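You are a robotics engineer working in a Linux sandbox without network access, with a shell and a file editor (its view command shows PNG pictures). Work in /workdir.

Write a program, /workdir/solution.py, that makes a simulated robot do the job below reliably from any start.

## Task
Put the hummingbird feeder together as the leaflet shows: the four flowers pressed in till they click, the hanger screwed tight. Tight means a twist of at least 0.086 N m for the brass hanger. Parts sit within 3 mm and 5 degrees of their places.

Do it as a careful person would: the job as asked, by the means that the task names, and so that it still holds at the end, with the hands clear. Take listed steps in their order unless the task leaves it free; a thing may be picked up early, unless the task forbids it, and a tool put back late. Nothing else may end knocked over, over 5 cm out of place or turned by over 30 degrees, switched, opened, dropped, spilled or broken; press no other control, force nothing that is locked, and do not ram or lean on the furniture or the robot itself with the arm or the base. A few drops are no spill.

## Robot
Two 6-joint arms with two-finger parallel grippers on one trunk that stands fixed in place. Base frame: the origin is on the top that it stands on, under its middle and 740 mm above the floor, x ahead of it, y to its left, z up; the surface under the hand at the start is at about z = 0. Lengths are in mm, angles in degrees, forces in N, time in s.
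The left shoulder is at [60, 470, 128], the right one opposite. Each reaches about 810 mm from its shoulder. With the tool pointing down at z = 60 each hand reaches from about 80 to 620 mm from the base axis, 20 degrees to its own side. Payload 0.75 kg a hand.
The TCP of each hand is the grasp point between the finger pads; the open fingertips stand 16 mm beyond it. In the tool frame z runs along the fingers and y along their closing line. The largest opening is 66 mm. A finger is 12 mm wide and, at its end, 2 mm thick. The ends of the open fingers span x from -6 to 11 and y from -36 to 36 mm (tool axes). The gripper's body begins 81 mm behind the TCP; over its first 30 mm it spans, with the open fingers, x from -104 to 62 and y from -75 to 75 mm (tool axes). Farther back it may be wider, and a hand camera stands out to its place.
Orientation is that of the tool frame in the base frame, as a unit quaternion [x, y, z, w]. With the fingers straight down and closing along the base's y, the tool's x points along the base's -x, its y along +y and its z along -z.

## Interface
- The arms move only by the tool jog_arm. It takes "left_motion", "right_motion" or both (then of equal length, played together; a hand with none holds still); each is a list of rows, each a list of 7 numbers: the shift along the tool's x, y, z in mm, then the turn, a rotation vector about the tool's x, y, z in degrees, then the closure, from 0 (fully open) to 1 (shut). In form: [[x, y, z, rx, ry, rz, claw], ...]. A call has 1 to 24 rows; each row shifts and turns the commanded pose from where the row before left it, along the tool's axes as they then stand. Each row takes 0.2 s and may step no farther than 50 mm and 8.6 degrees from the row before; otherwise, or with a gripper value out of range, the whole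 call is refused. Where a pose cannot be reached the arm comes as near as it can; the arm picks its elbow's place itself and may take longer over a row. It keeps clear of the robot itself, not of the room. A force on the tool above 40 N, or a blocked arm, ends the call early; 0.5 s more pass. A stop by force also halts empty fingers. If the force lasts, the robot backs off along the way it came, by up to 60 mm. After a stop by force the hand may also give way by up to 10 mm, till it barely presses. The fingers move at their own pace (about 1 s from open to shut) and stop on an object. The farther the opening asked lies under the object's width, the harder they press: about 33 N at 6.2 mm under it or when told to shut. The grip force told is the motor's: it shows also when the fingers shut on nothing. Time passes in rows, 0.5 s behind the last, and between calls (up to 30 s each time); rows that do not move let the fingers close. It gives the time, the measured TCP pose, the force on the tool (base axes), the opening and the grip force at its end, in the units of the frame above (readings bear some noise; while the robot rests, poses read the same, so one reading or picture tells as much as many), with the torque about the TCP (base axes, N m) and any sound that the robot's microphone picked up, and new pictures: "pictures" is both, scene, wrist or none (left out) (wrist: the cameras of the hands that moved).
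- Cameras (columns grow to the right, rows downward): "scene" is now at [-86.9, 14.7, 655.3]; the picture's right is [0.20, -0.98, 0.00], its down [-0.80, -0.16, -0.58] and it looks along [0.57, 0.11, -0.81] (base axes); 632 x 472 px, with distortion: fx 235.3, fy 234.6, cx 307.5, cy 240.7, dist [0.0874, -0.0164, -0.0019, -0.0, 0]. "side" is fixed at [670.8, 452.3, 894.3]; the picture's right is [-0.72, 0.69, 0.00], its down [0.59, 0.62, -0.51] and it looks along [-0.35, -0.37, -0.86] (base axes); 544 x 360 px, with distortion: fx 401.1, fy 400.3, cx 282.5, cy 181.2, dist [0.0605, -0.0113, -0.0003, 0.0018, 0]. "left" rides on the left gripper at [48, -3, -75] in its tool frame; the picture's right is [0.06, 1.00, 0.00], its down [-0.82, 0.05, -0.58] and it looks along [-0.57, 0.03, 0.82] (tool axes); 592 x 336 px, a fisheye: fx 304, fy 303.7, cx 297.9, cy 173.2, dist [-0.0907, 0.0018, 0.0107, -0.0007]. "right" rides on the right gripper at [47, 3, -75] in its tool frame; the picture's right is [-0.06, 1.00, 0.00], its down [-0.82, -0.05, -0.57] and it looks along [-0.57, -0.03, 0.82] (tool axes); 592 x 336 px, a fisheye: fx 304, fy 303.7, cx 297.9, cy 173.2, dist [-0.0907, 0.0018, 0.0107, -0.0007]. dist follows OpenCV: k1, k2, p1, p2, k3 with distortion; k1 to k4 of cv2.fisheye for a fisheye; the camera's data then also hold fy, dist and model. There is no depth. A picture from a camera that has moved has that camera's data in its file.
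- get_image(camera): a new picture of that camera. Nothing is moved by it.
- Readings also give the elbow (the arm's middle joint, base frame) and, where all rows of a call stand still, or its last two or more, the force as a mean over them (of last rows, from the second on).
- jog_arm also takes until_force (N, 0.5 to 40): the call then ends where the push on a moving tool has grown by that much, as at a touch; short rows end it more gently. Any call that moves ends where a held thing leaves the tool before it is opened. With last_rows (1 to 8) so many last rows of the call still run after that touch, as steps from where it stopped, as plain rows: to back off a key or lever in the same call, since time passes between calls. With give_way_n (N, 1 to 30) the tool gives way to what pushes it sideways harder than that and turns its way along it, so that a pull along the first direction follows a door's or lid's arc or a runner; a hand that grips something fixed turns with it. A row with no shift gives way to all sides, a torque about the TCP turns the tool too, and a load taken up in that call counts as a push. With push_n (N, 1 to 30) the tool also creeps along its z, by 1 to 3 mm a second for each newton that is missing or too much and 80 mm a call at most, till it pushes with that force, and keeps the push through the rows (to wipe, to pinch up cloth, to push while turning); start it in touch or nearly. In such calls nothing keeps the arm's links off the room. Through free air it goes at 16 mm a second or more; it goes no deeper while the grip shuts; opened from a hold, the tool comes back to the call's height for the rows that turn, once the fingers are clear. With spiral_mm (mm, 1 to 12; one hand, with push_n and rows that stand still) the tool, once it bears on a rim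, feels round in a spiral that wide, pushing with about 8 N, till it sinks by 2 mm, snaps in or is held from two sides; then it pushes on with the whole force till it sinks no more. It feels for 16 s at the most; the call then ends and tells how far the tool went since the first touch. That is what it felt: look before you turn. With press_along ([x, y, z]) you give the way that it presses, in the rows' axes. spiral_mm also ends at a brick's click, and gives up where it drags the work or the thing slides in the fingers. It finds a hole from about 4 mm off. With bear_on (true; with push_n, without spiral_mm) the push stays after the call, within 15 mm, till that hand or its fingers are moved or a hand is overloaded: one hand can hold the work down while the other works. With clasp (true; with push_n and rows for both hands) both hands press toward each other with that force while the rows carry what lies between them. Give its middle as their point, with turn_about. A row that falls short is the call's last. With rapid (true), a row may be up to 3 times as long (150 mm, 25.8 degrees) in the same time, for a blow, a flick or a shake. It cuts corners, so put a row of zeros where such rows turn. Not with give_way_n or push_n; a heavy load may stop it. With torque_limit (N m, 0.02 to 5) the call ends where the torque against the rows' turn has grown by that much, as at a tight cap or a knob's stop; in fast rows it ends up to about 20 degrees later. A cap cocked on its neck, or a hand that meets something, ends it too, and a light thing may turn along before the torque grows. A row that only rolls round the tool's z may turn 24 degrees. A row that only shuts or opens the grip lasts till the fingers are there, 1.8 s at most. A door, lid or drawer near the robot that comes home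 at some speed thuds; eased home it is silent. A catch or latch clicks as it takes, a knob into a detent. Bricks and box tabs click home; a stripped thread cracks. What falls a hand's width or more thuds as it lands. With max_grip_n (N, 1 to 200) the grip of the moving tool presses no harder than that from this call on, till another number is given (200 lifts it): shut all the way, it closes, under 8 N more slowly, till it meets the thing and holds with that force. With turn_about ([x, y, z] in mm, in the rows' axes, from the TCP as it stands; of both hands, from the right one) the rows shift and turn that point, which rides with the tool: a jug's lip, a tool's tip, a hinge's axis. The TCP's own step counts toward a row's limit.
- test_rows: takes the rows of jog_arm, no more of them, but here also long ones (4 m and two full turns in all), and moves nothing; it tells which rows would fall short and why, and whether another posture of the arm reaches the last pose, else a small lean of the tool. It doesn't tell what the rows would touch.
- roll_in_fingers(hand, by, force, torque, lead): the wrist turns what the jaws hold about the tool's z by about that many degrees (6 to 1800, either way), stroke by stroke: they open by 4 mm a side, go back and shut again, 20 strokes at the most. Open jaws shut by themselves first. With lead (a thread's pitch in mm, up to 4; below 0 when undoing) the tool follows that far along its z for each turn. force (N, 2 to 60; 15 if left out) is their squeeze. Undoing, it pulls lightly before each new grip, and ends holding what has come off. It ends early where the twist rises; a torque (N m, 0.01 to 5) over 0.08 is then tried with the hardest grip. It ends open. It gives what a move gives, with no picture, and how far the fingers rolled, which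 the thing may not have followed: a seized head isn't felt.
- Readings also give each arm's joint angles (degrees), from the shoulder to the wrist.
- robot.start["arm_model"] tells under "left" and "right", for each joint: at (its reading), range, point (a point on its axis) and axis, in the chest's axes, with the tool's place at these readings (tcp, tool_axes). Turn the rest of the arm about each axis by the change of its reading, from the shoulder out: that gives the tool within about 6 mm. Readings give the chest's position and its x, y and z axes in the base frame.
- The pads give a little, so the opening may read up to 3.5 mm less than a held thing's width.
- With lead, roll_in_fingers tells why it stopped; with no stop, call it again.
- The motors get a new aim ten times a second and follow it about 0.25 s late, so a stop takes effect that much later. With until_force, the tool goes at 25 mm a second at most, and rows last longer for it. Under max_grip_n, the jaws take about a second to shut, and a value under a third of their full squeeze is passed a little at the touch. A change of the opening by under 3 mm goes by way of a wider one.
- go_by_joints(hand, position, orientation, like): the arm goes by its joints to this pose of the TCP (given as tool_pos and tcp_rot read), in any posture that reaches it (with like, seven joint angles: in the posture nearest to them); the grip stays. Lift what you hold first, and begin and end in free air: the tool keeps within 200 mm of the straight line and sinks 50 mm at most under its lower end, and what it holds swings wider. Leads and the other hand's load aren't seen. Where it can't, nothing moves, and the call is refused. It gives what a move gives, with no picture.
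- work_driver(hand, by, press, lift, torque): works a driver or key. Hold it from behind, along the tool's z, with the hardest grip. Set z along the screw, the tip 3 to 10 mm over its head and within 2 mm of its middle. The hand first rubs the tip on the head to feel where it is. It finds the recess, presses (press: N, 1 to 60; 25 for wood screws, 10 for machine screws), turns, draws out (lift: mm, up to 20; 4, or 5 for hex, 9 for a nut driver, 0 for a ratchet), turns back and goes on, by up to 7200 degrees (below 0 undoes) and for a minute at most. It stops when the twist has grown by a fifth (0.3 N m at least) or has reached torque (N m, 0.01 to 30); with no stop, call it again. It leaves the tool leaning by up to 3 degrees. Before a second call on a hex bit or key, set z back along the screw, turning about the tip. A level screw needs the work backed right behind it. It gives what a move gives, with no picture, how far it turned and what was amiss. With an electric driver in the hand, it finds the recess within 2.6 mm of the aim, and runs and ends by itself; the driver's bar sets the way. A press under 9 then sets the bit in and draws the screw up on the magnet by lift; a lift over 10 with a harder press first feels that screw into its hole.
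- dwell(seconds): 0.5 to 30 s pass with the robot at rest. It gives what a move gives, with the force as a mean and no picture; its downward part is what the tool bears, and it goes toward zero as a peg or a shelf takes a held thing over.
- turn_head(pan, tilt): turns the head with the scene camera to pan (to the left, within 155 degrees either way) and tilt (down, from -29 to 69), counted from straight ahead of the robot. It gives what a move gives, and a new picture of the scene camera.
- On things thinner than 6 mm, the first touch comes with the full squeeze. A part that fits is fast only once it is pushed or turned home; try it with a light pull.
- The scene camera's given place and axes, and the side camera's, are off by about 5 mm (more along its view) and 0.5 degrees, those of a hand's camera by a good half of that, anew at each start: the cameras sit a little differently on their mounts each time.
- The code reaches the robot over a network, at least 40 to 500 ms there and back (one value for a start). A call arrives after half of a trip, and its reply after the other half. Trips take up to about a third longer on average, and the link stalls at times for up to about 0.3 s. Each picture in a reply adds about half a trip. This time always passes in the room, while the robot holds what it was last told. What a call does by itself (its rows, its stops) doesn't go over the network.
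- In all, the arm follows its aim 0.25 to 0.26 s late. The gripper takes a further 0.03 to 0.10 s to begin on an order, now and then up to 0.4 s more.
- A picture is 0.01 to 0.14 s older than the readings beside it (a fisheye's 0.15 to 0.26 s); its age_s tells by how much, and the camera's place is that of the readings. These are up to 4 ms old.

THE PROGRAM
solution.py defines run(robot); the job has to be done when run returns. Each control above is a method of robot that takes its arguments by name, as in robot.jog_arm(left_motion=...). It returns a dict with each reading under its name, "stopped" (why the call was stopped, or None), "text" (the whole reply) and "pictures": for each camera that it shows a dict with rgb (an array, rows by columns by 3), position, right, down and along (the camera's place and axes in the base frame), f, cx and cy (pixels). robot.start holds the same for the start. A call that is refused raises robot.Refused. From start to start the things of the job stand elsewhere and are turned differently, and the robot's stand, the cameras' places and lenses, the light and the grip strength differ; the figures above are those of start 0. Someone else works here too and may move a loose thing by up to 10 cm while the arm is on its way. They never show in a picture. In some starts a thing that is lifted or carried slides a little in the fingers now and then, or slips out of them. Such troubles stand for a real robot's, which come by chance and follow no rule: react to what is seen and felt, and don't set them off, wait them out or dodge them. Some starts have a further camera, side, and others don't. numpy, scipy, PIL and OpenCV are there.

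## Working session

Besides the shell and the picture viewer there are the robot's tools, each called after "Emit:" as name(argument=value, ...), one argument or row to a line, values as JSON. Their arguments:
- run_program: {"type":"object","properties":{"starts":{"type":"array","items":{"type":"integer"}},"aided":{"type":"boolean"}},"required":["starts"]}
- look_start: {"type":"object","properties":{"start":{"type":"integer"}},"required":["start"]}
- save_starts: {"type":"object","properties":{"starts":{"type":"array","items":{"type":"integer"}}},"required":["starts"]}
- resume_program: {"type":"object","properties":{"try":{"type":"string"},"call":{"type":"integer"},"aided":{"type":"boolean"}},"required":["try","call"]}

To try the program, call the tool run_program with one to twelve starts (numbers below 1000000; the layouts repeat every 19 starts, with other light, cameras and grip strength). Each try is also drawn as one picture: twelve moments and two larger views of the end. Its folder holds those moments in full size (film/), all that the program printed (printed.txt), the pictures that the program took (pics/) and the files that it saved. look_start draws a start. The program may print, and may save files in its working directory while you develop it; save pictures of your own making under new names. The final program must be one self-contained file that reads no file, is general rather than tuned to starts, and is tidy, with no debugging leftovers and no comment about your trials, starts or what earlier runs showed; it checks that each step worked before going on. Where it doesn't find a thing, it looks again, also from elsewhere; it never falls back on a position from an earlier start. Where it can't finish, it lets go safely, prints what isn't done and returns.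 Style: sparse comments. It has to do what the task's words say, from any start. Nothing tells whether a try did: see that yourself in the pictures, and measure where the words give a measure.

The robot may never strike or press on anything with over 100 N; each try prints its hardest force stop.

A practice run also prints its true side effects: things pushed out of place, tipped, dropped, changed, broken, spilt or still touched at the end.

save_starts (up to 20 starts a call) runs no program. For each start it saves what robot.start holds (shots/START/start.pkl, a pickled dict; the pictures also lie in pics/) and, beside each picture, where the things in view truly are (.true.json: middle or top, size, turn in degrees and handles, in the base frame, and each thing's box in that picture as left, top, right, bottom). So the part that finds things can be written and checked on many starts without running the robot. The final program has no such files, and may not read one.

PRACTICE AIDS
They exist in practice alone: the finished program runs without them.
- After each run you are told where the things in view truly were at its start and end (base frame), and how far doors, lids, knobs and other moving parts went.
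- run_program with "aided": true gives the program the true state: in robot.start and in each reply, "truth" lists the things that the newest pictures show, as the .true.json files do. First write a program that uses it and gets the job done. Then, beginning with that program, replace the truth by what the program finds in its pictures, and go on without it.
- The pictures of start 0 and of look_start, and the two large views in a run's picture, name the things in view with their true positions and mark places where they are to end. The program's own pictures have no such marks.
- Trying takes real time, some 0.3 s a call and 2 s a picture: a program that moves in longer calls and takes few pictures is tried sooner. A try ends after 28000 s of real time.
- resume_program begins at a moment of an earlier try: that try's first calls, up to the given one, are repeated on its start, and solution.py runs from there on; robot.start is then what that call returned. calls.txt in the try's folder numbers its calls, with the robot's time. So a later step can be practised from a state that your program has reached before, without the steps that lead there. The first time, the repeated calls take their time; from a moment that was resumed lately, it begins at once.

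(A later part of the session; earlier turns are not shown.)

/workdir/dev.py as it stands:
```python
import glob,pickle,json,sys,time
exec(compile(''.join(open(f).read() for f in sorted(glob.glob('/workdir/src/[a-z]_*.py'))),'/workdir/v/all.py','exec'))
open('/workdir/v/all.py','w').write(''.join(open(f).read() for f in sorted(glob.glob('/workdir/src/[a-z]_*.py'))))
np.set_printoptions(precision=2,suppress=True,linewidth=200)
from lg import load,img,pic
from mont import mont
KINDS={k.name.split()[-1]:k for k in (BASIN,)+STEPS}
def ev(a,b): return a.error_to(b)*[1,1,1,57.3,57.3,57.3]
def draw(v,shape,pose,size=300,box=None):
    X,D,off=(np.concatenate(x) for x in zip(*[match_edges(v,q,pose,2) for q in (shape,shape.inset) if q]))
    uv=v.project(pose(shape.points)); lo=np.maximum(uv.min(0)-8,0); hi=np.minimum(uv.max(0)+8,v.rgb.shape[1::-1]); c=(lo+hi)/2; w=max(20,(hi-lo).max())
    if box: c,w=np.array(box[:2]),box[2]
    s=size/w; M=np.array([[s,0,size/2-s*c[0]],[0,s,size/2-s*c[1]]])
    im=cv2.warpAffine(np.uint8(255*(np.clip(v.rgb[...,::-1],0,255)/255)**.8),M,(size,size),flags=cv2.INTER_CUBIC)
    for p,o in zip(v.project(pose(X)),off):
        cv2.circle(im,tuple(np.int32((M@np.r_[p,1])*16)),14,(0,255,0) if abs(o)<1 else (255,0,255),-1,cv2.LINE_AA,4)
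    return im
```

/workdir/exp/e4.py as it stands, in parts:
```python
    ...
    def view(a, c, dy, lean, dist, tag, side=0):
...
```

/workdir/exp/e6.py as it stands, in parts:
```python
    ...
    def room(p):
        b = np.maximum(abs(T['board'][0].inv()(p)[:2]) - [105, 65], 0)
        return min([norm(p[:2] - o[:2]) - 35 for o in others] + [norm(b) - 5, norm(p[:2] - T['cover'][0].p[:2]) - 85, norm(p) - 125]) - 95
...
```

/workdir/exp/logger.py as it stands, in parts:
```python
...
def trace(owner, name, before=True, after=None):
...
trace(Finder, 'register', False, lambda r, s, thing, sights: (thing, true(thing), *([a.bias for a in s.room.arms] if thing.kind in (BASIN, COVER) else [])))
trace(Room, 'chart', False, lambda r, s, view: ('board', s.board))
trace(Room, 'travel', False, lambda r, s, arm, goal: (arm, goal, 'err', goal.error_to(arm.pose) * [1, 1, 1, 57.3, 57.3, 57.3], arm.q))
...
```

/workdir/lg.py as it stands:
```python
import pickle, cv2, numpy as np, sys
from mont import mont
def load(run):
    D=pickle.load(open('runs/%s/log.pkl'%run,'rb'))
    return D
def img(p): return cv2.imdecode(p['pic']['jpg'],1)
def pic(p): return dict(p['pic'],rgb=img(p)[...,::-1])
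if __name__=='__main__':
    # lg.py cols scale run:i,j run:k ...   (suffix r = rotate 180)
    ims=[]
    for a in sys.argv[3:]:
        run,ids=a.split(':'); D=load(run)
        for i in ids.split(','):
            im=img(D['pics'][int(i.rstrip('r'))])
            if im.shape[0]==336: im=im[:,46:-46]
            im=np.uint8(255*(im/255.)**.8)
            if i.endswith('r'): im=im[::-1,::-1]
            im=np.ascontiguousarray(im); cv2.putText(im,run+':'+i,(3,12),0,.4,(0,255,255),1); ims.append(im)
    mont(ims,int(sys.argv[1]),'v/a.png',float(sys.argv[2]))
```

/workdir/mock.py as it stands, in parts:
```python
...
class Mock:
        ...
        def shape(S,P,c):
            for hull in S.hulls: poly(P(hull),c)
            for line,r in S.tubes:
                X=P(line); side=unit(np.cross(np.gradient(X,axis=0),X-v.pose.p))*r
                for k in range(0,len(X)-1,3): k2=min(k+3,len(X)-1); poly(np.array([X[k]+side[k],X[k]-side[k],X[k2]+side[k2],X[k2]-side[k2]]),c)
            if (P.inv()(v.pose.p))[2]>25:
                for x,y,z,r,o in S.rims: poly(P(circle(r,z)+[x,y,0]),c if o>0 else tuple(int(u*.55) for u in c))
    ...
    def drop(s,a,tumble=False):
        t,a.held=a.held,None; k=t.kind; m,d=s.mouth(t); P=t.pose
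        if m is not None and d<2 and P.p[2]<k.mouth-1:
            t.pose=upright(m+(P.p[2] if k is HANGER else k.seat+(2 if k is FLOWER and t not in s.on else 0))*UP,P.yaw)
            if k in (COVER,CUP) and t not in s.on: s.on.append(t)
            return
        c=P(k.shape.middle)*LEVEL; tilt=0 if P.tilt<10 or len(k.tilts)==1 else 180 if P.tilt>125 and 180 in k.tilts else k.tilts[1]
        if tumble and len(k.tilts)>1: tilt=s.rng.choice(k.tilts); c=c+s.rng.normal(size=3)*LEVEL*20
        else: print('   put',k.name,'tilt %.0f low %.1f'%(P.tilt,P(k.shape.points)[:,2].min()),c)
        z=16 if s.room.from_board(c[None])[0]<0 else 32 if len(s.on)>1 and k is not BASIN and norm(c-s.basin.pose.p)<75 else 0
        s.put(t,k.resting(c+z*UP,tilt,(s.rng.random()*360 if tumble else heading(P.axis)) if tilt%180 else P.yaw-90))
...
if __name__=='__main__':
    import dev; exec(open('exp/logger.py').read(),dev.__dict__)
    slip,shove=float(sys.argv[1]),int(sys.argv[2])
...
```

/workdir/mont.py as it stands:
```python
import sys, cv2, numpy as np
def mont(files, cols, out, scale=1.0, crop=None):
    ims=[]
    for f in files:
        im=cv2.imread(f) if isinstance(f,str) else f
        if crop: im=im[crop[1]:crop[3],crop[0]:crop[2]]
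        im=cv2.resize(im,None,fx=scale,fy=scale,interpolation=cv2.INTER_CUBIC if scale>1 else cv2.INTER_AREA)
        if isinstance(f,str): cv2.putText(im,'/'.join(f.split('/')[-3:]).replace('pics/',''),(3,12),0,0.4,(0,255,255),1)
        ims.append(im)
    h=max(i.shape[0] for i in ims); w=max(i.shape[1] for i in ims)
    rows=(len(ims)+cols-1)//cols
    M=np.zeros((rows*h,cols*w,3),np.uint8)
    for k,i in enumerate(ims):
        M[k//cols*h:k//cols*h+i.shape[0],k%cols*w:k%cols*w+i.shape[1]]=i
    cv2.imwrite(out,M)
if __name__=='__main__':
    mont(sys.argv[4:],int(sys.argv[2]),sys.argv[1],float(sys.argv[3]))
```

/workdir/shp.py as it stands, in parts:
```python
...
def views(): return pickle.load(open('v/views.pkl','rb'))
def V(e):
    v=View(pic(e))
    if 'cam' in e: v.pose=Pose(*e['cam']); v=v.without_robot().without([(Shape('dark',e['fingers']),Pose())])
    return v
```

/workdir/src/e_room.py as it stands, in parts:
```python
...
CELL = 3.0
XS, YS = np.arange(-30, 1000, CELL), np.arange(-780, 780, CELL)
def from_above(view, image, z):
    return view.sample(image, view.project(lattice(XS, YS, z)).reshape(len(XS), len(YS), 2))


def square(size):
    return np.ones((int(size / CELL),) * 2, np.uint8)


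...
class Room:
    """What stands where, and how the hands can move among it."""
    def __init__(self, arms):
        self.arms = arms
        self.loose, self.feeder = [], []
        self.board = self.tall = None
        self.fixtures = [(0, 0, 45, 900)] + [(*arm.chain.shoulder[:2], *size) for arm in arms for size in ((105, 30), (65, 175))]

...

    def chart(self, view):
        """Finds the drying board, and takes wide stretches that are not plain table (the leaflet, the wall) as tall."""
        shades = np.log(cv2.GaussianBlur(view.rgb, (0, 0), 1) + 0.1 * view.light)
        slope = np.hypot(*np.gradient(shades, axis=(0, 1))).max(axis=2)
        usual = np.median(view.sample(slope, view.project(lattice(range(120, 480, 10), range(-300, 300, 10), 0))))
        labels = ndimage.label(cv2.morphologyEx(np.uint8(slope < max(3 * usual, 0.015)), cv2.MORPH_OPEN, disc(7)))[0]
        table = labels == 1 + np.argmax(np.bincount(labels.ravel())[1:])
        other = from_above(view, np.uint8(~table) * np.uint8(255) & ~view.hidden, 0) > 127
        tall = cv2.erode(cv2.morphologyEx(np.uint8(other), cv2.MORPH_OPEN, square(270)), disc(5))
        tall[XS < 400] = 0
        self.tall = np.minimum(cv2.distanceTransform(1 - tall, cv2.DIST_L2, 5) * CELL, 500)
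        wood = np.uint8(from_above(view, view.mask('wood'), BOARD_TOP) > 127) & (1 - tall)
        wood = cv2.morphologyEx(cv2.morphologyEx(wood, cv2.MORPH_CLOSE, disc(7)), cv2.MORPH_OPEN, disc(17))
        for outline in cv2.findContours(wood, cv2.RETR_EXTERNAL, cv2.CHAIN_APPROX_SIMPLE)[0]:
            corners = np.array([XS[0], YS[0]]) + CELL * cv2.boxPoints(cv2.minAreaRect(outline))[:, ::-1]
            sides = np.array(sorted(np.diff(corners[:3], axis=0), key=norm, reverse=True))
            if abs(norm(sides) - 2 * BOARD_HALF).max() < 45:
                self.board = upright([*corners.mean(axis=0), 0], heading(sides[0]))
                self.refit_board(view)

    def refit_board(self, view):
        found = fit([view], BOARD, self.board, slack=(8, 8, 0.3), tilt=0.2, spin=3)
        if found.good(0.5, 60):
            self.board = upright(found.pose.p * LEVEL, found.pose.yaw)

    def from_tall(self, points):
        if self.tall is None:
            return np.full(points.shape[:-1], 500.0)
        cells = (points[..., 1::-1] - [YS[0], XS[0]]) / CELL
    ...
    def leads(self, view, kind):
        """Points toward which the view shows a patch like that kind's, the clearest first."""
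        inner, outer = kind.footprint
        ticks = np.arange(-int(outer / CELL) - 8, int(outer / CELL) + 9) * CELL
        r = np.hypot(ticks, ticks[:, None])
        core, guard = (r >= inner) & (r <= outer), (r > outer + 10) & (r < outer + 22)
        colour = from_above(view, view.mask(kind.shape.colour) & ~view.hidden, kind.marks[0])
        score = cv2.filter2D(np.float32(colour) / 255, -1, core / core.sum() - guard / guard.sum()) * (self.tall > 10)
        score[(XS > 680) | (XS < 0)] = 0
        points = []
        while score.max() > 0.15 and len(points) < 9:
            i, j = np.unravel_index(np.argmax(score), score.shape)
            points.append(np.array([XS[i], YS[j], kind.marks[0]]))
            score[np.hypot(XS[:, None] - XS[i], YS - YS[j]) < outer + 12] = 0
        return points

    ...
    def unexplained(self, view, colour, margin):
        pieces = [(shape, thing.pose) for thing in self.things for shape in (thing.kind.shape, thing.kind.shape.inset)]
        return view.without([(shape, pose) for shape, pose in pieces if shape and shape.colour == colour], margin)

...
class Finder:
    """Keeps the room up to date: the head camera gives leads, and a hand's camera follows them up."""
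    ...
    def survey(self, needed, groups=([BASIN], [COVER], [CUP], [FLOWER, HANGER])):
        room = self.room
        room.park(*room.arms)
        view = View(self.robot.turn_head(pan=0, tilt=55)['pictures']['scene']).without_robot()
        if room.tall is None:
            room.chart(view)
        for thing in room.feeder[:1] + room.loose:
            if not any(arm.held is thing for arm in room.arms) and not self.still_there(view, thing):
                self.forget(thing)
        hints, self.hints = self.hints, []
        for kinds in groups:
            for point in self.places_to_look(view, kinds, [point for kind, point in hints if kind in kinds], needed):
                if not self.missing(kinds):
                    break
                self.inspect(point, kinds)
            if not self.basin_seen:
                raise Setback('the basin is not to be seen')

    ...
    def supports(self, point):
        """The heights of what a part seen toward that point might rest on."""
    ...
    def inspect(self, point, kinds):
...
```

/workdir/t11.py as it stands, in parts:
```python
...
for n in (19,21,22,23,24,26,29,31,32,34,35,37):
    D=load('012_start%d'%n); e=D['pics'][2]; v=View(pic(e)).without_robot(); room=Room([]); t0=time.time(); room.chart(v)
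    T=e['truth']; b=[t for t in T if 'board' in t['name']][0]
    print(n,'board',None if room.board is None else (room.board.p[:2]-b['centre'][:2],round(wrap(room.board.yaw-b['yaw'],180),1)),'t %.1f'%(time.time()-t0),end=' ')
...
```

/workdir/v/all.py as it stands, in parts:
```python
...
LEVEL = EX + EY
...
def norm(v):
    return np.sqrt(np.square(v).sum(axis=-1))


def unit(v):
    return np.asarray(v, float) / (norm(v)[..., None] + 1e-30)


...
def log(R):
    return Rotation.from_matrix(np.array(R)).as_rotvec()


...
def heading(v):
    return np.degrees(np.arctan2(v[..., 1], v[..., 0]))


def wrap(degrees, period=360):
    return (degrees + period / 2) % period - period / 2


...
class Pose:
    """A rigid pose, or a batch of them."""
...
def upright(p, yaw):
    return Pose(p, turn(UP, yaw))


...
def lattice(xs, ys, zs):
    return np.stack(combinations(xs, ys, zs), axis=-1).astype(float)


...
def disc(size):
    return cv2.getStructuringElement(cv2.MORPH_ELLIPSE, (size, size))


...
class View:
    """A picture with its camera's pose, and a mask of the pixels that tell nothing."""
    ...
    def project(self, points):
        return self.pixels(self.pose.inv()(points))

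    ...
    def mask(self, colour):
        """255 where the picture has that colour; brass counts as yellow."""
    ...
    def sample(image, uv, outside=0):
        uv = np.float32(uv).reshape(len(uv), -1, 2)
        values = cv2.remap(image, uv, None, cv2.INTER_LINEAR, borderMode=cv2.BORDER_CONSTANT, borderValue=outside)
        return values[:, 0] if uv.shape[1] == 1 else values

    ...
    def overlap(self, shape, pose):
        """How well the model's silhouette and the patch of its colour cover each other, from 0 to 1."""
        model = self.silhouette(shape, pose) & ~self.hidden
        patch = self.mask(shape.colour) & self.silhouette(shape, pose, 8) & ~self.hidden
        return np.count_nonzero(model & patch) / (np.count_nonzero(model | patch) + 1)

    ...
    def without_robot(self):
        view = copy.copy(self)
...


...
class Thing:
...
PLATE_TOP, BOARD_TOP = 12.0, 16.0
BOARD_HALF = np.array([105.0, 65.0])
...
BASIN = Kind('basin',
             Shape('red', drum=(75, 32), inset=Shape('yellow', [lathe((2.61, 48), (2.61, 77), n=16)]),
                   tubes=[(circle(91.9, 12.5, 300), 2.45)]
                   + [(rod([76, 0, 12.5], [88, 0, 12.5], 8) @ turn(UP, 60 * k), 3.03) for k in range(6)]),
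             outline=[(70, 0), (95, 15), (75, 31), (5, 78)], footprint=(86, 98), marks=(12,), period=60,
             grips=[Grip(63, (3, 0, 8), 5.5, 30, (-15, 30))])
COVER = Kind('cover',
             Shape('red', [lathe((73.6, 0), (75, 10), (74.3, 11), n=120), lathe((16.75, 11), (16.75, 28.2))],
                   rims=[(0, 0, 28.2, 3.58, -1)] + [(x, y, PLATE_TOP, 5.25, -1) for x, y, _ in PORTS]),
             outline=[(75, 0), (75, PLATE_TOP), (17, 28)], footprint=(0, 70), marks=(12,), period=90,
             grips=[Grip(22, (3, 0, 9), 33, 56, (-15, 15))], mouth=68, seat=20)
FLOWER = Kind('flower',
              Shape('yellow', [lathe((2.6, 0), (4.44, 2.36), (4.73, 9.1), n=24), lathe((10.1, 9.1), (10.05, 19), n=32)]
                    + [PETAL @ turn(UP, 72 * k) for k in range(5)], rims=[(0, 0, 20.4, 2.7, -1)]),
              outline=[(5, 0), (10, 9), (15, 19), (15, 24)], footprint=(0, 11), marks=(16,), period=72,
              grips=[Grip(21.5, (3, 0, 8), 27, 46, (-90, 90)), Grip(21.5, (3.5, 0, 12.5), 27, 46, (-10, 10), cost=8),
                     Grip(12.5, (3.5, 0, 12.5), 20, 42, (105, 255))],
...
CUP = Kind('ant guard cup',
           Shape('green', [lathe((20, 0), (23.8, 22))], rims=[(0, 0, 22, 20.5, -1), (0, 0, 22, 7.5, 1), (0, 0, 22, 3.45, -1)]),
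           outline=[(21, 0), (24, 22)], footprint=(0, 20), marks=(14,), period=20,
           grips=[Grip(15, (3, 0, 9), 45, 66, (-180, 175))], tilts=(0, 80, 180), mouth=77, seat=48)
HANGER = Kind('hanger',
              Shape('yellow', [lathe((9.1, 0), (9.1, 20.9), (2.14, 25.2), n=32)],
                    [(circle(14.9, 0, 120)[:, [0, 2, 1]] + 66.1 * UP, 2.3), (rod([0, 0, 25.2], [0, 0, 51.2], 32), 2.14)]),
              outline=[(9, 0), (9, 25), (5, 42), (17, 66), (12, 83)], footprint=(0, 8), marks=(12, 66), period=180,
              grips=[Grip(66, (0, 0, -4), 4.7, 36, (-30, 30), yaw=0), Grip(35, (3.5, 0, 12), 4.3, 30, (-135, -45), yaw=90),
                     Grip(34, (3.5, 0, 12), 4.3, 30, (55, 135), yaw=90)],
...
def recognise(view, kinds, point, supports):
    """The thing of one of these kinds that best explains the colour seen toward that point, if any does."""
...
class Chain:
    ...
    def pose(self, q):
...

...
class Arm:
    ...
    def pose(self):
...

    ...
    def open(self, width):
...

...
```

View /workdir/v/a.png

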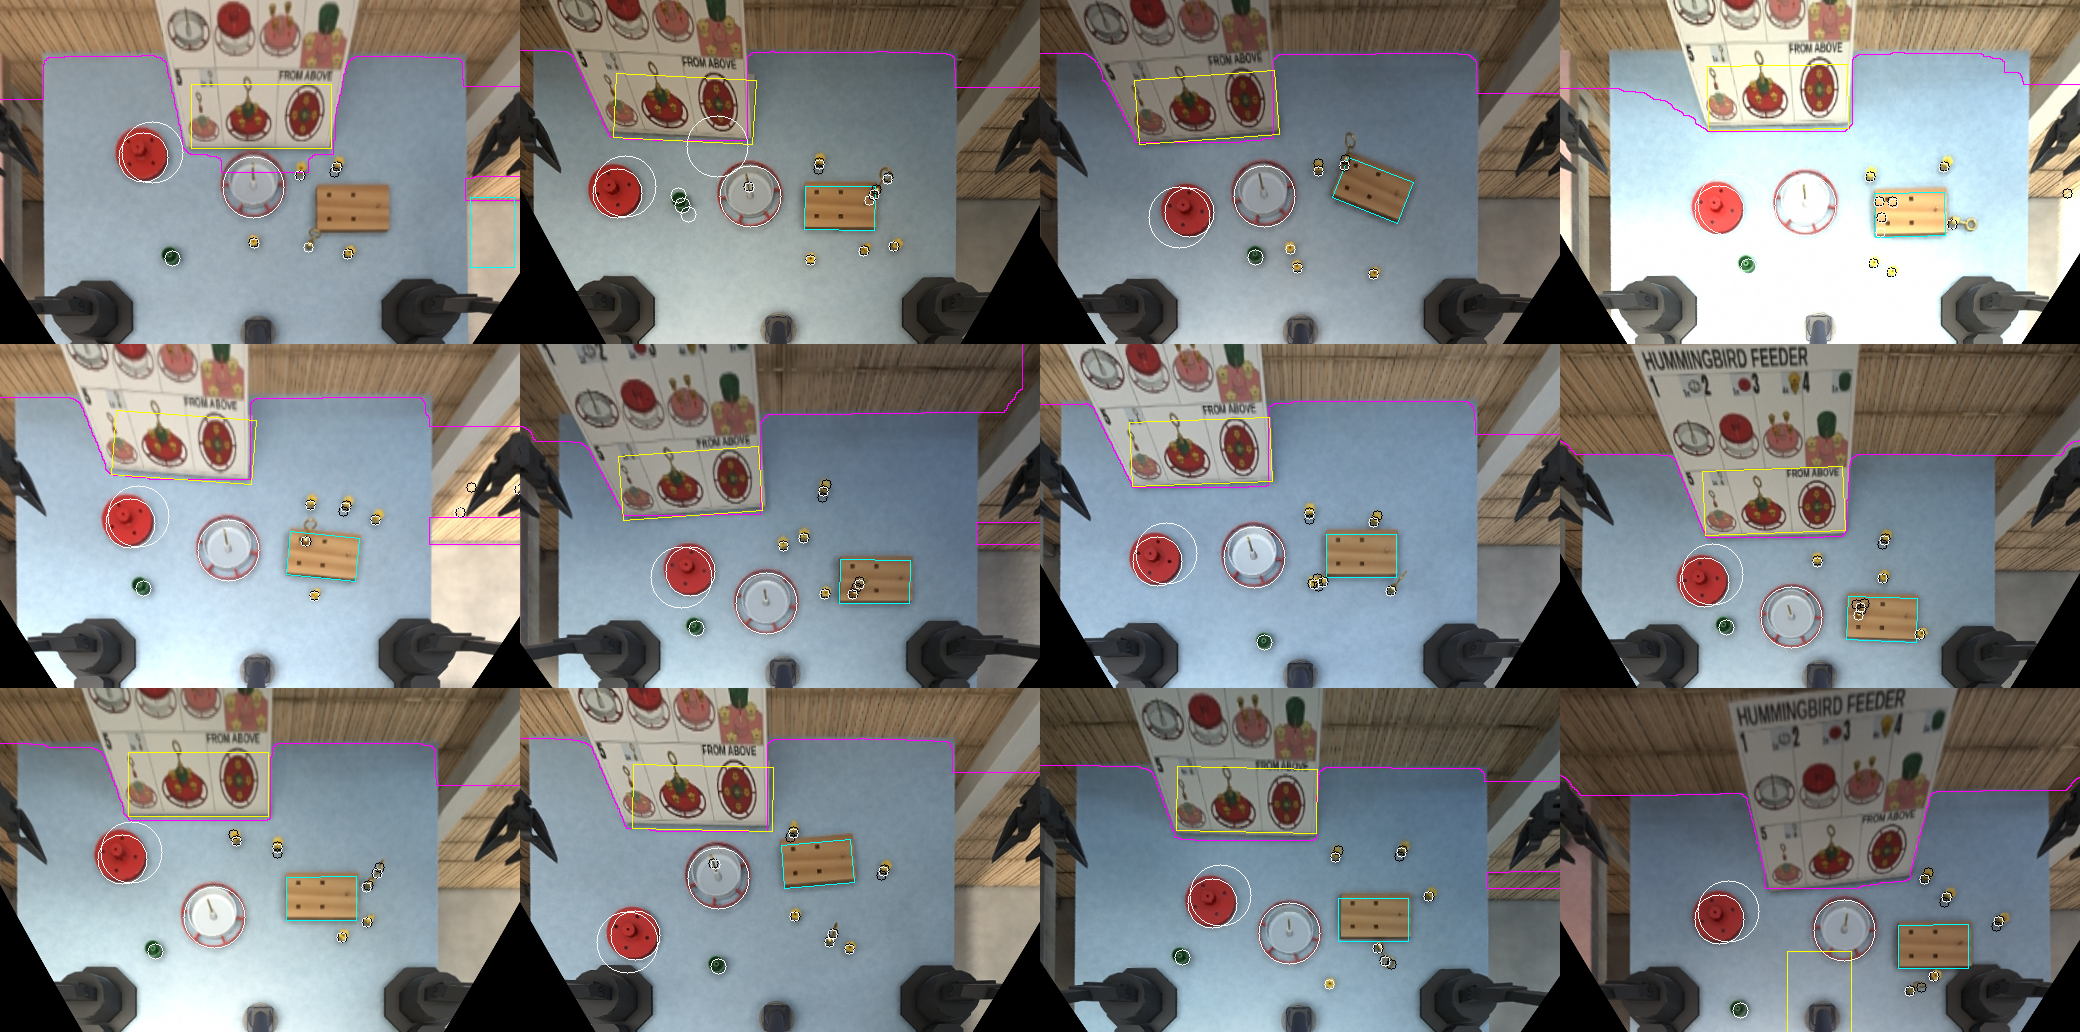

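View /workdir/v/b.png

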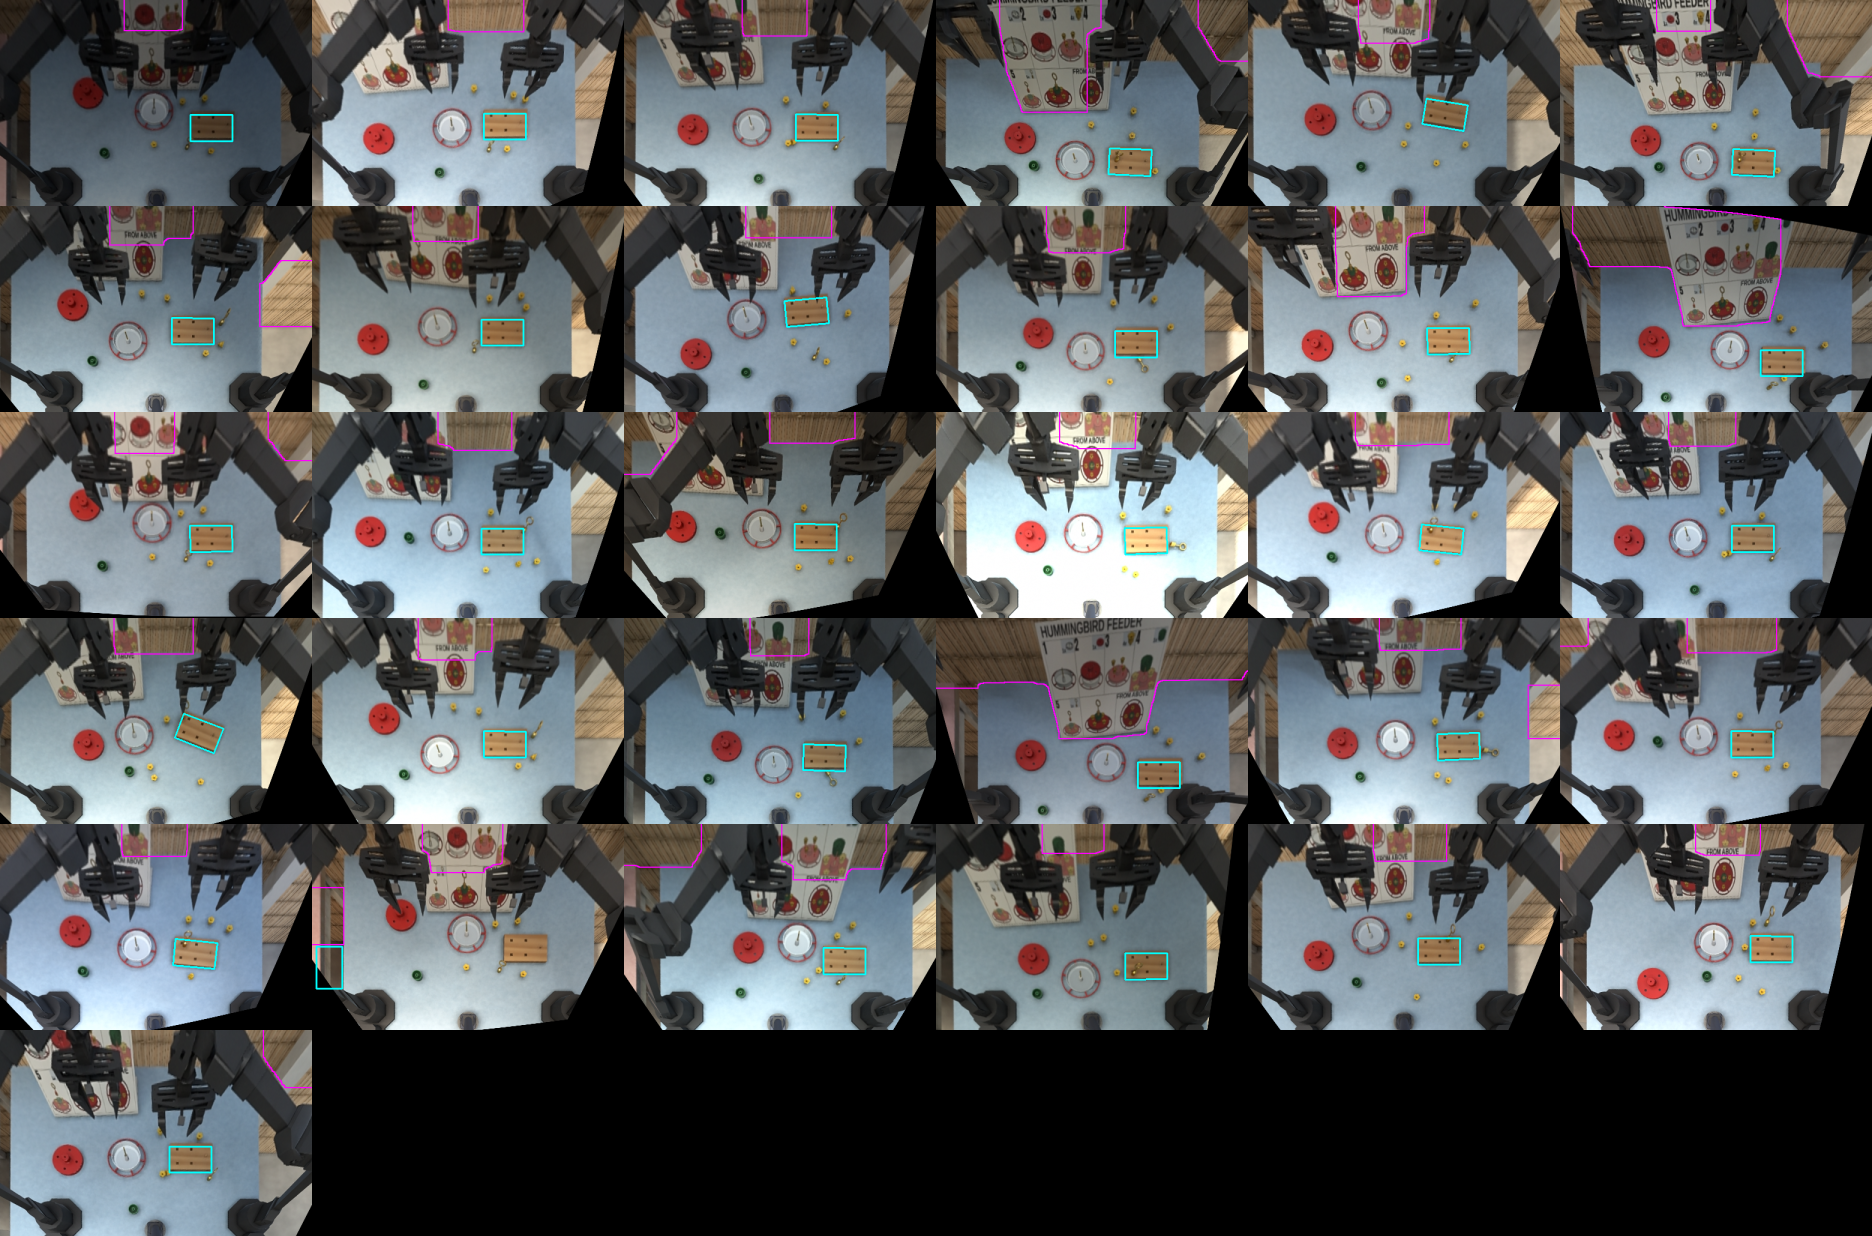

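```bash
cd /workdir; python3 - <<'E'
p='src/e_room.py'; s=open(p).read()
a=s.index('    def chart(self, view):'); b=s.index("    def refit_board")
s=s[:a]+'''    def chart(self, view):
        """Finds the table top, and takes wide stretches that are not plain table (the leaflet, the wall) as tall."""
        shades = np.log(cv2.GaussianBlur(view.rgb, (0, 0), 1) + 0.1 * view.light)
        slope = np.hypot(*np.gradient(shades, axis=(0, 1))).max(axis=2)
        usual = np.median(view.sample(slope, view.project(lattice(range(120, 480, 10), range(-300, 300, 10), 0))))
        labels = ndimage.label(cv2.morphologyEx(np.uint8(slope < max(3 * usual, 0.015)), cv2.MORPH_OPEN, disc(7)))[0]
        plain = np.uint8(labels == 1 + np.argmax(np.bincount(labels.ravel())[1:])) * np.uint8(255)
        outline = cv2.convexHull(cv2.findNonZero(from_above(view, plain, 0)))
        self.table = cv2.fillConvexPoly(np.zeros((len(XS), len(YS)), np.uint8), outline, 1)
        other = from_above(view, ~plain & ~view.hidden, 0) > 127
        for thing in self.things:
            other &= np.hypot(XS[:, None] - thing.pose.p[0], YS - thing.pose.p[1]) > thing.kind.radius
        tall = cv2.erode(cv2.morphologyEx(np.uint8(other), cv2.MORPH_OPEN, square(270)), disc(5))
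        tall[XS < 400] = 0
        self.tall = np.minimum(cv2.distanceTransform(1 - tall, cv2.DIST_L2, 5) * CELL, 500)

    def find_board(self, view):
        wood = np.uint8(from_above(view, view.mask('wood'), BOARD_TOP) > 127) & self.table & (self.tall > 0)
        wood = cv2.morphologyEx(cv2.morphologyEx(wood, cv2.MORPH_CLOSE, disc(7)), cv2.MORPH_OPEN, disc(17))
        outlines = cv2.findContours(wood, cv2.RETR_EXTERNAL, cv2.CHAIN_APPROX_SIMPLE)[0]
        for outline in sorted(outlines, key=cv2.contourArea):
            corners = np.array([XS[0], YS[0]]) + CELL * cv2.boxPoints(cv2.minAreaRect(outline))[:, ::-1]
            sides = np.array(sorted(np.diff(corners[:3], axis=0), key=norm, reverse=True))
            if abs(norm(sides) - 2 * BOARD_HALF).max() < 45:
                self.board = upright([*corners.mean(axis=0), 0], heading(sides[0]))
                self.refit_board(view)

'''+s[b:]
s=s.replace("self.board = self.tall = None","self.board = self.table = self.tall = None")
s=s.replace("""core / core.sum() - guard / guard.sum()) * (self.tall > 10)
        score[(XS > 680) | (XS < 0)] = 0
""","""core / core.sum() - guard / guard.sum())
        score *= self.table & (self.tall > 0) & (XS[:, None] < 700)
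""")
s=s.replace("""        if room.tall is None:
            room.chart(view)
""","""        room.chart(view)
        if room.board is None:
            room.find_board(view)
""")
open(p,'w').write(s)
s=open('exp/logger.py').read(); s=s.replace("trace(Room, 'chart'","trace(Room, 'find_board'"); open('exp/logger.py','w').write(s)
s=open('t11.py').read(); s=s.replace("room.chart(v)\n","room.feeder=[Thing(BASIN,Pose(e['truth'][0]['centre']))] if 'basin' in e['truth'][0]['name'] else []; room.chart(v); room.find_board(v)\n"); open('t11.py','w').write(s)
E
python3 t11.py | cut -c1-220 | head -5; python3 -c "
import cv2; im=cv2.imread('v/a.png'); cv2.imwrite('v/b.png',im[:344,:1040])"
cat > t13.py <<'E'
from dev import *
import shp
E=pickle.load(open('v/views.pkl','rb')); print(len(E),E[0].keys())
import inspect; print(inspect.getsource(shp.V))
E
python3 t13.py; cat t8.py | head -40
```

```text
19 board (array([-0.38,  4.54]), np.float64(0.4)) t 0.1 basin 2 ['0:8'] cover 1 ['0:13'] d cup 1 ['0:11'] anger 7 ['0:9'] lower 5 ['2:7', '3:7', '0:5', '1:3'] 
21 board (array([6.72, 0.24]), np.float64(-0.3)) t 0.1 basin 3 ['0:9'] cover 1 ['0:8'] d cup 3 ['0:10'] anger 9 ['4:15'] lower 8 ['1:6', '3:11', '2:8', '0:8'] 
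22 board (array([ 2.81, -5.01]), np.float64(0.5)) t 0.1 basin 2 ['0:3'] cover 1 ['0:7'] d cup 1 ['0:1'] anger 7 ['4:10'] lower 5 ['0:7', '3:8', '1:4', '2:4'] 
23 board (array([7.11, 0.73]), np.float64(0.5)) t 0.1 basin 2 ['0:5'] cover 1 ['0:4'] d cup 1 ['0:6'] anger 9 ['4:33'] lower 9 ['1:8', '3:10', '0:7', '2:10'] 
24 board (array([12.19,  7.85]), np.float64(-0.4)) t 0.1 basin 2 ['0:11'] cover 1 ['0:6'] d cup 1 ['0:12'] anger 9 ['7:12'] lower 5 ['3:14', '0:13', '2:15', '1:14'] 
694 dict_keys(['run', 'i', 'h', 'tag', 'pic', 'truth', 'fingers'])
def V(e):
    v=View(pic(e))
    if 'cam' in e: v.pose=Pose(*e['cam']); v=v.without_robot().without([(Shape('dark',e['fingers']),Pose())])
    return v

# dumps views (with final calibration) of old-format runs to views.pkl, using the old code
import glob,pickle
for f in sorted(glob.glob('old/src1/[a-z]_*.py')): exec(open(f).read())
from lg import load,pic
out=[]
for run in sorted(glob.glob('runs/012_*'))+['runs/008_start1','runs/008_start5','runs/008_start13','runs/007_start1','runs/007_start2','runs/007_start5','runs/007_start13']:
    D=load(run[5:]); st=D['start']; CH={h:Chain(st['arm_model'][h],np.array(st['chest position'])) for h in ('left','right')}
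    for i,p in enumerate(D['pics']):
        h=p['h']; e=dict(run=run[5:],i=i,h=h,tag=p['tag'],pic=p['pic'],truth=p['truth'],fingers=[])
        if h in CH:
            if i<2: continue
            r=p['r']; T=Pose(r[h+'_tool_pos'],Rotation.from_quat(r[h+'_tcp_rot']).as_matrix())
            told=Pose(**D['pics'][0]['mount'][h]); v=View(pic(p)); q=CH[h].joints(v.pose*told.inv(),np.radians(r[h+'_joint angles'][6]))
            tool=CH[h].pose(q+D['pics'][-1]['bias'][h]); cam=tool*Pose(**p['mount'][h]); e.update(tool=(tool.p,tool.R),cam=(cam.p,cam.R),width=r[h+'_grip_width'],fingers=[tool(x) for x in finger_hulls(r[h+'_grip_width'])])
        out.append(e)
pickle.dump(out,open('v/views.pkl','wb')); print(len(out))
```

View /workdir/v/b.png

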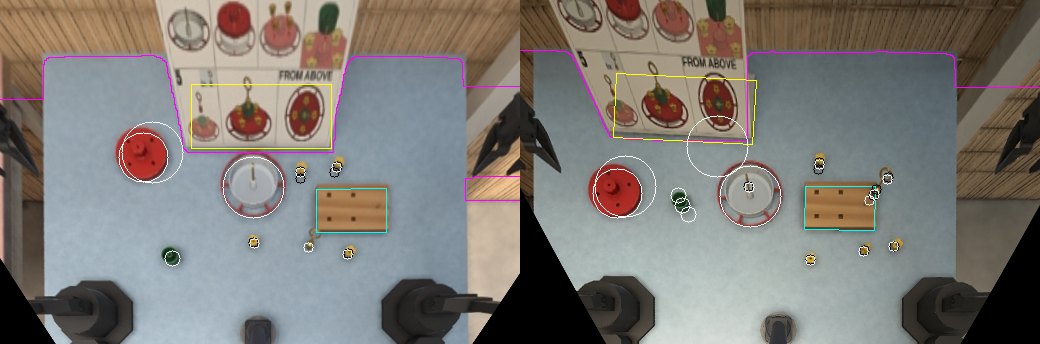

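```bash
cd /workdir; cat > t13.py <<'E'
from dev import *
import shp
E=pickle.load(open('v/views.pkl','rb')); ims=[]; part=int(sys.argv[1]); room=None
for e in E:
    if not e['run'].startswith('012') or int(e['run'][-2:])%2!=part: continue
    if e['h']=='scene': v=View(pic(e)).without_robot(); room=Room([]); room.chart(v); room.find_board(v); T0=e['truth']; continue
    v=shp.V(e); F=Finder(None,room)
    kinds={'basin':[BASIN],'cover':[COVER],'cup':[CUP]}.get(e['tag'],[FLOWER,HANGER]); T=[t for t in e['truth'] if KINDS.get(t['name'].split()[-1]) in kinds]
    sight=v.pose.R@unit([0,-.15,1]); point=v.pose.p+sight*(15-v.pose.p[2])/sight[2]; room.loose=[]
    if kinds[0] is FLOWER: room.loose=[Thing(BASIN,Pose(np.array(t['centre'])*LEVEL)) for t in T0 if 'basin' in t['name']]
    t0=time.time(); out=[]
    while len(out)<5:
        rest=v if BASIN in kinds else room.unexplained(v,kinds[0].shape.colour,3)
        spots=[s for s in room.leads(rest,kinds[-1]) if norm(s-point)<120]
        r=next(filter(None,(recognise(rest,kinds,s,F.supports(s)) for s in spots[:4])),None)
        if not r: break
        k,f=r; room.loose.append(Thing(k,f.pose)); c=f.pose(k.shape.middle); t=min(T,key=lambda t:norm(c-t['centre'])) if T else dict(name='none',centre=[0,0,0],tilt=0,yaw=0); out.append(t)
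        ok=KINDS.get(t['name'].split()[-1]) is k and norm(c-t['centre'])<8 and abs(f.pose.tilt-t['tilt'])<12
        if not ok or f.share<.7: print('BAD ' if not ok else 'weak',e['run'],e['i'],k.name,'%.2f/%d ov %.2f'%(f.share,f.count,rest.overlap(k.shape,f.pose)),c-t['centre'],'tilt %.0f'%f.pose.tilt,t['name'],t['tilt'])
        if not ok: z=draw(v,k.shape,f.pose,200); cv2.putText(z,e['run'][-2:]+':%d'%e['i'],(3,14),0,.5,(255,255,255)); ims.append(z)
        if k is COVER: print('   cover yaw err %.1f'%wrap(f.pose.yaw-t['yaw'],90),'%.2f'%f.share)
        if kinds[0] is not FLOWER: break
    for t in T:
        if t not in out and norm(np.array(t['centre'])-point)<90: print('MISS',e['run'],e['i'],t['name'],t['tilt'],'cam dist %.0f'%norm(v.pose.p-t['centre']),len(spots))
    if time.time()-t0>4: print('slow',e['run'],e['i'],round(time.time()-t0,1))
if ims: mont(ims,8,'v/bad%d.png'%part,1)
E
export OMP_NUM_THREADS=1; (python3 t13.py 0 > v/o0.txt 2>&1 & python3 t13.py 1 > v/o1.txt 2>&1; wait); cat v/o0.txt v/o1.txt
```

```text
   cover yaw err -0.8 0.87
BAD  012_start22 17 hanger 0.93/57 ov 0.81 [ 14.21   7.52 -17.07] tilt 3 brass hanger 0
   cover yaw err 0.1 0.93
   cover yaw err -0.1 0.88
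   cover yaw err 1.1 0.96
BAD  012_start32 12 flower 0.94/44 ov 0.96 [ 2.56  7.96 -0.54] tilt 0 feeder flower 0
MISS 012_start32 15 feeder flower 0 cam dist 261 3
BAD  012_start32 16 flower 0.98/52 ov 0.96 [ 5.44 10.91 -0.04] tilt 1 feeder flower 0
BAD  012_start32 16 flower 0.97/62 ov 0.94 [7.81 9.43 1.16] tilt 1 feeder flower 0
BAD  012_start32 17 flower 0.65/31 ov 0.85 [26.03  4.09  0.51] tilt 1 feeder flower 0
MISS 012_start32 17 feeder flower 0 cam dist 287 2
BAD  012_start32 18 hanger 0.98/108 ov 0.85 [ 9.22  6.76 -0.49] tilt 0 brass hanger 0
   cover yaw err -0.1 0.92
BAD  012_start19 3 basin 0.87/242 ov 0.13 [-8.86  3.4  -0.28] tilt 0 feeder basin 0
BAD  012_start19 4 basin 0.98/275 ov 0.14 [-8.73  1.81 -0.74] tilt 0 feeder basin 0
BAD  012_start19 5 cover 0.98/213 ov 0.99 [-11.2    2.63  -0.96] tilt 0 feeder cover 0
   cover yaw err -0.0 0.98
BAD  012_start19 6 ant guard cup 0.88/121 ov 0.94 [-10.94   2.79   0.48] tilt 0 ant guard cup 0
BAD  012_start19 7 basin 0.88/255 ov 0.15 [-9.08  2.18 -0.37] tilt 0 feeder basin 0
BAD  012_start19 8 basin 0.97/267 ov 0.14 [-8.51  2.44 -0.86] tilt 0 feeder basin 0
BAD  012_start19 13 flower 0.98/46 ov 0.96 [-7.95  1.88  0.28] tilt 1 feeder flower 0
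BAD  012_start19 14 flower 1.00/62 ov 0.96 [-9.37  2.38  0.15] tilt 1 feeder flower 0
   cover yaw err 0.5 0.95
MISS 012_start21 14 feeder flower 180 cam dist 227 2
   cover yaw err 0.8 0.87
   cover yaw err 0.4 0.96
BAD  012_start29 15 flower 0.92/35 ov 0.92 [-1.99 -1.18 -0.94] tilt 57 feeder flower 75
   cover yaw err -0.2 0.96
   cover yaw err -0.1 0.94
   cover yaw err 0.4 0.89
```

```bash
cd /workdir; cat > t14.py <<'E'
from dev import *
import shp, dev
E=pickle.load(open('v/views.pkl','rb')); ims=[]
_s=dev.search
def s2(view,shape,guesses,*a,**k):
    f=_s(view,shape,guesses,*a,**k); print('    ',[x.name for x in KINDS.values() if x.shape is shape],f.pose.p,'tilt %.0f'%f.pose.tilt,'%.2f/%d ov %.2f'%(f.share,f.count,view.overlap(shape,f.pose))); 
    if f.share>.55: ims.append(draw(view,shape,f.pose,200))
    return f
dev.search=s2
for run,i,name,tilt in (('22',17,'hanger',0),('21',14,'flower',180),('32',15,'flower',0),('29',15,'flower',75)):
    es=[e for e in E if e['run']=='012_start'+run]; v=View(pic(es[0])).without_robot(); room=Room([]); room.chart(v); room.find_board(v); e=[e for e in es if e['i']==i][0]
    v=shp.V(e); F=Finder(None,room); sight=v.pose.R@unit([0,-.15,1]); point=v.pose.p+sight*(15-v.pose.p[2])/sight[2]
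    t=min([t for t in e['truth'] if name in t['name'] and abs(t['tilt']-tilt)<9],key=lambda t:norm(point-t['centre'])); print(run,i,t)
    L=room.leads(v,HANGER); s=min(L,key=lambda s:norm(s-t['centre'])); print('  lead',s,F.supports(s)); recognise(v,[FLOWER,HANGER],s,F.supports(s))
mont(ims,8,'v/a.png',1)
E
python3 t14.py
```

```text
22 17 {'name': 'brass hanger', 'centre': [492.0, -130.0, 58.0], 'size': [36.0, 19.0, 83.0], 'yaw': -130.0, 'tilt': 0, 'foot_top_z': [16.0, 99.0]}
  lead [ 504. -123.   12.] [0, 16.0]
     ['flower'] [ 498.93 -126.99   -0.06] tilt 1 0.42/20 ov 0.66
     ['flower'] [ 487.16 -131.69   16.04] tilt 0 0.28/13 ov 0.54
     ['flower'] [ 492.55 -129.85    5.79] tilt 68 0.51/21 ov 0.72
     ['flower'] [ 482.88 -119.86   24.43] tilt 81 0.40/17 ov 0.63
     ['flower'] [ 508.7  -121.24   24.66] tilt 180 0.65/24 ov 0.74
     ['flower'] [ 498.24 -129.26   40.46] tilt 179 0.45/18 ov 0.64
     ['hanger'] [ 504.93 -123.88    0.47] tilt 3 0.93/57 ov 0.81
     ['hanger'] [ 495.87 -130.84   15.54] tilt 1 0.89/59 ov 0.80
     ['hanger'] [ 497.64 -130.06    9.72] tilt 94 0.35/29 ov 0.57
     ['hanger'] [ 488.37 -134.12   23.41] tilt 91 0.37/33 ov 0.53
21 14 {'name': 'feeder flower', 'centre': [248.0, -258.0, 12.0], 'size': [28.0, 28.0, 24.0], 'yaw': -168.0, 'tilt': 180, 'foot_top_z': [0.0, 24.0]}
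  lead [ 252. -267.   12.] [0]
     ['flower'] [ 246.86 -267.88   -0.08] tilt 0 0.34/12 ov 0.78
     ['flower'] [ 260.65 -245.51   10.04] tilt 88 0.70/19 ov 0.96
     ['flower'] [ 252.33 -256.66   24.53] tilt 180 1.00/24 ov 0.97
     ['hanger'] [ 249.94 -260.89   -0.16] tilt 0 0.14/9 ov 0.44
     ['hanger'] [ 253.21 -268.55    6.74] tilt 90 0.71/15 ov 0.85
32 15 {'name': 'feeder flower', 'centre': [537.0, 72.0, 12.0], 'size': [28.0, 28.0, 24.0], 'yaw': -102.0, 'tilt': 0, 'foot_top_z': [0.0, 24.0]}
  lead [510.  45.  12.] [0]
     ['flower'] [508.88  43.5   -0.01] tilt 1 0.35/19 ov 0.70
     ['flower'] [494.56  38.74   7.19] tilt 74 0.51/23 ov 0.78
     ['flower'] [515.44  51.44  24.54] tilt 179 0.33/14 ov 0.76
     ['hanger'] [511.17  48.01  -0.08] tilt 1 0.21/15 ov 0.40
     ['hanger'] [459.94  22.28  16.7 ] tilt 104 0.17/19 ov 0.20
29 15 {'name': 'feeder flower', 'centre': [291.0, -66.0, 11.0], 'size': [28.0, 28.0, 24.0], 'yaw': 11.0, 'tilt': 75, 'foot_top_z': [-9.0, 31.0]}
  lead [288. -69.  12.] [0, 16.0]
     ['flower'] [289.29 -69.62   0.  ] tilt 1 0.33/16 ov 0.59
     ['flower'] [281.7  -80.36  16.05] tilt 1 0.22/11 ov 0.57
     ['flower'] [292.82 -78.51   6.31] tilt 70 0.93/37 ov 0.87
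     ['flower'] [287.76 -86.91  21.44] tilt 64 0.68/30 ov 0.85
     ['flower'] [290.25 -55.9   24.66] tilt 180 0.38/14 ov 0.59
     ['flower'] [283.23 -71.01  40.54] tilt 180 0.39/16 ov 0.63
     ['hanger'] [269.85 -93.45   0.01] tilt 0 0.19/19 ov 0.34
     ['hanger'] [ 267.35 -103.71   15.96] tilt 2 0.26/27 ov 0.32
     ['hanger'] [286.55 -79.43  20.09] tilt 109 0.45/39 ov 0.59
     ['hanger'] [288.33 -82.22  18.68] tilt 84 0.22/24 ov 0.45
```

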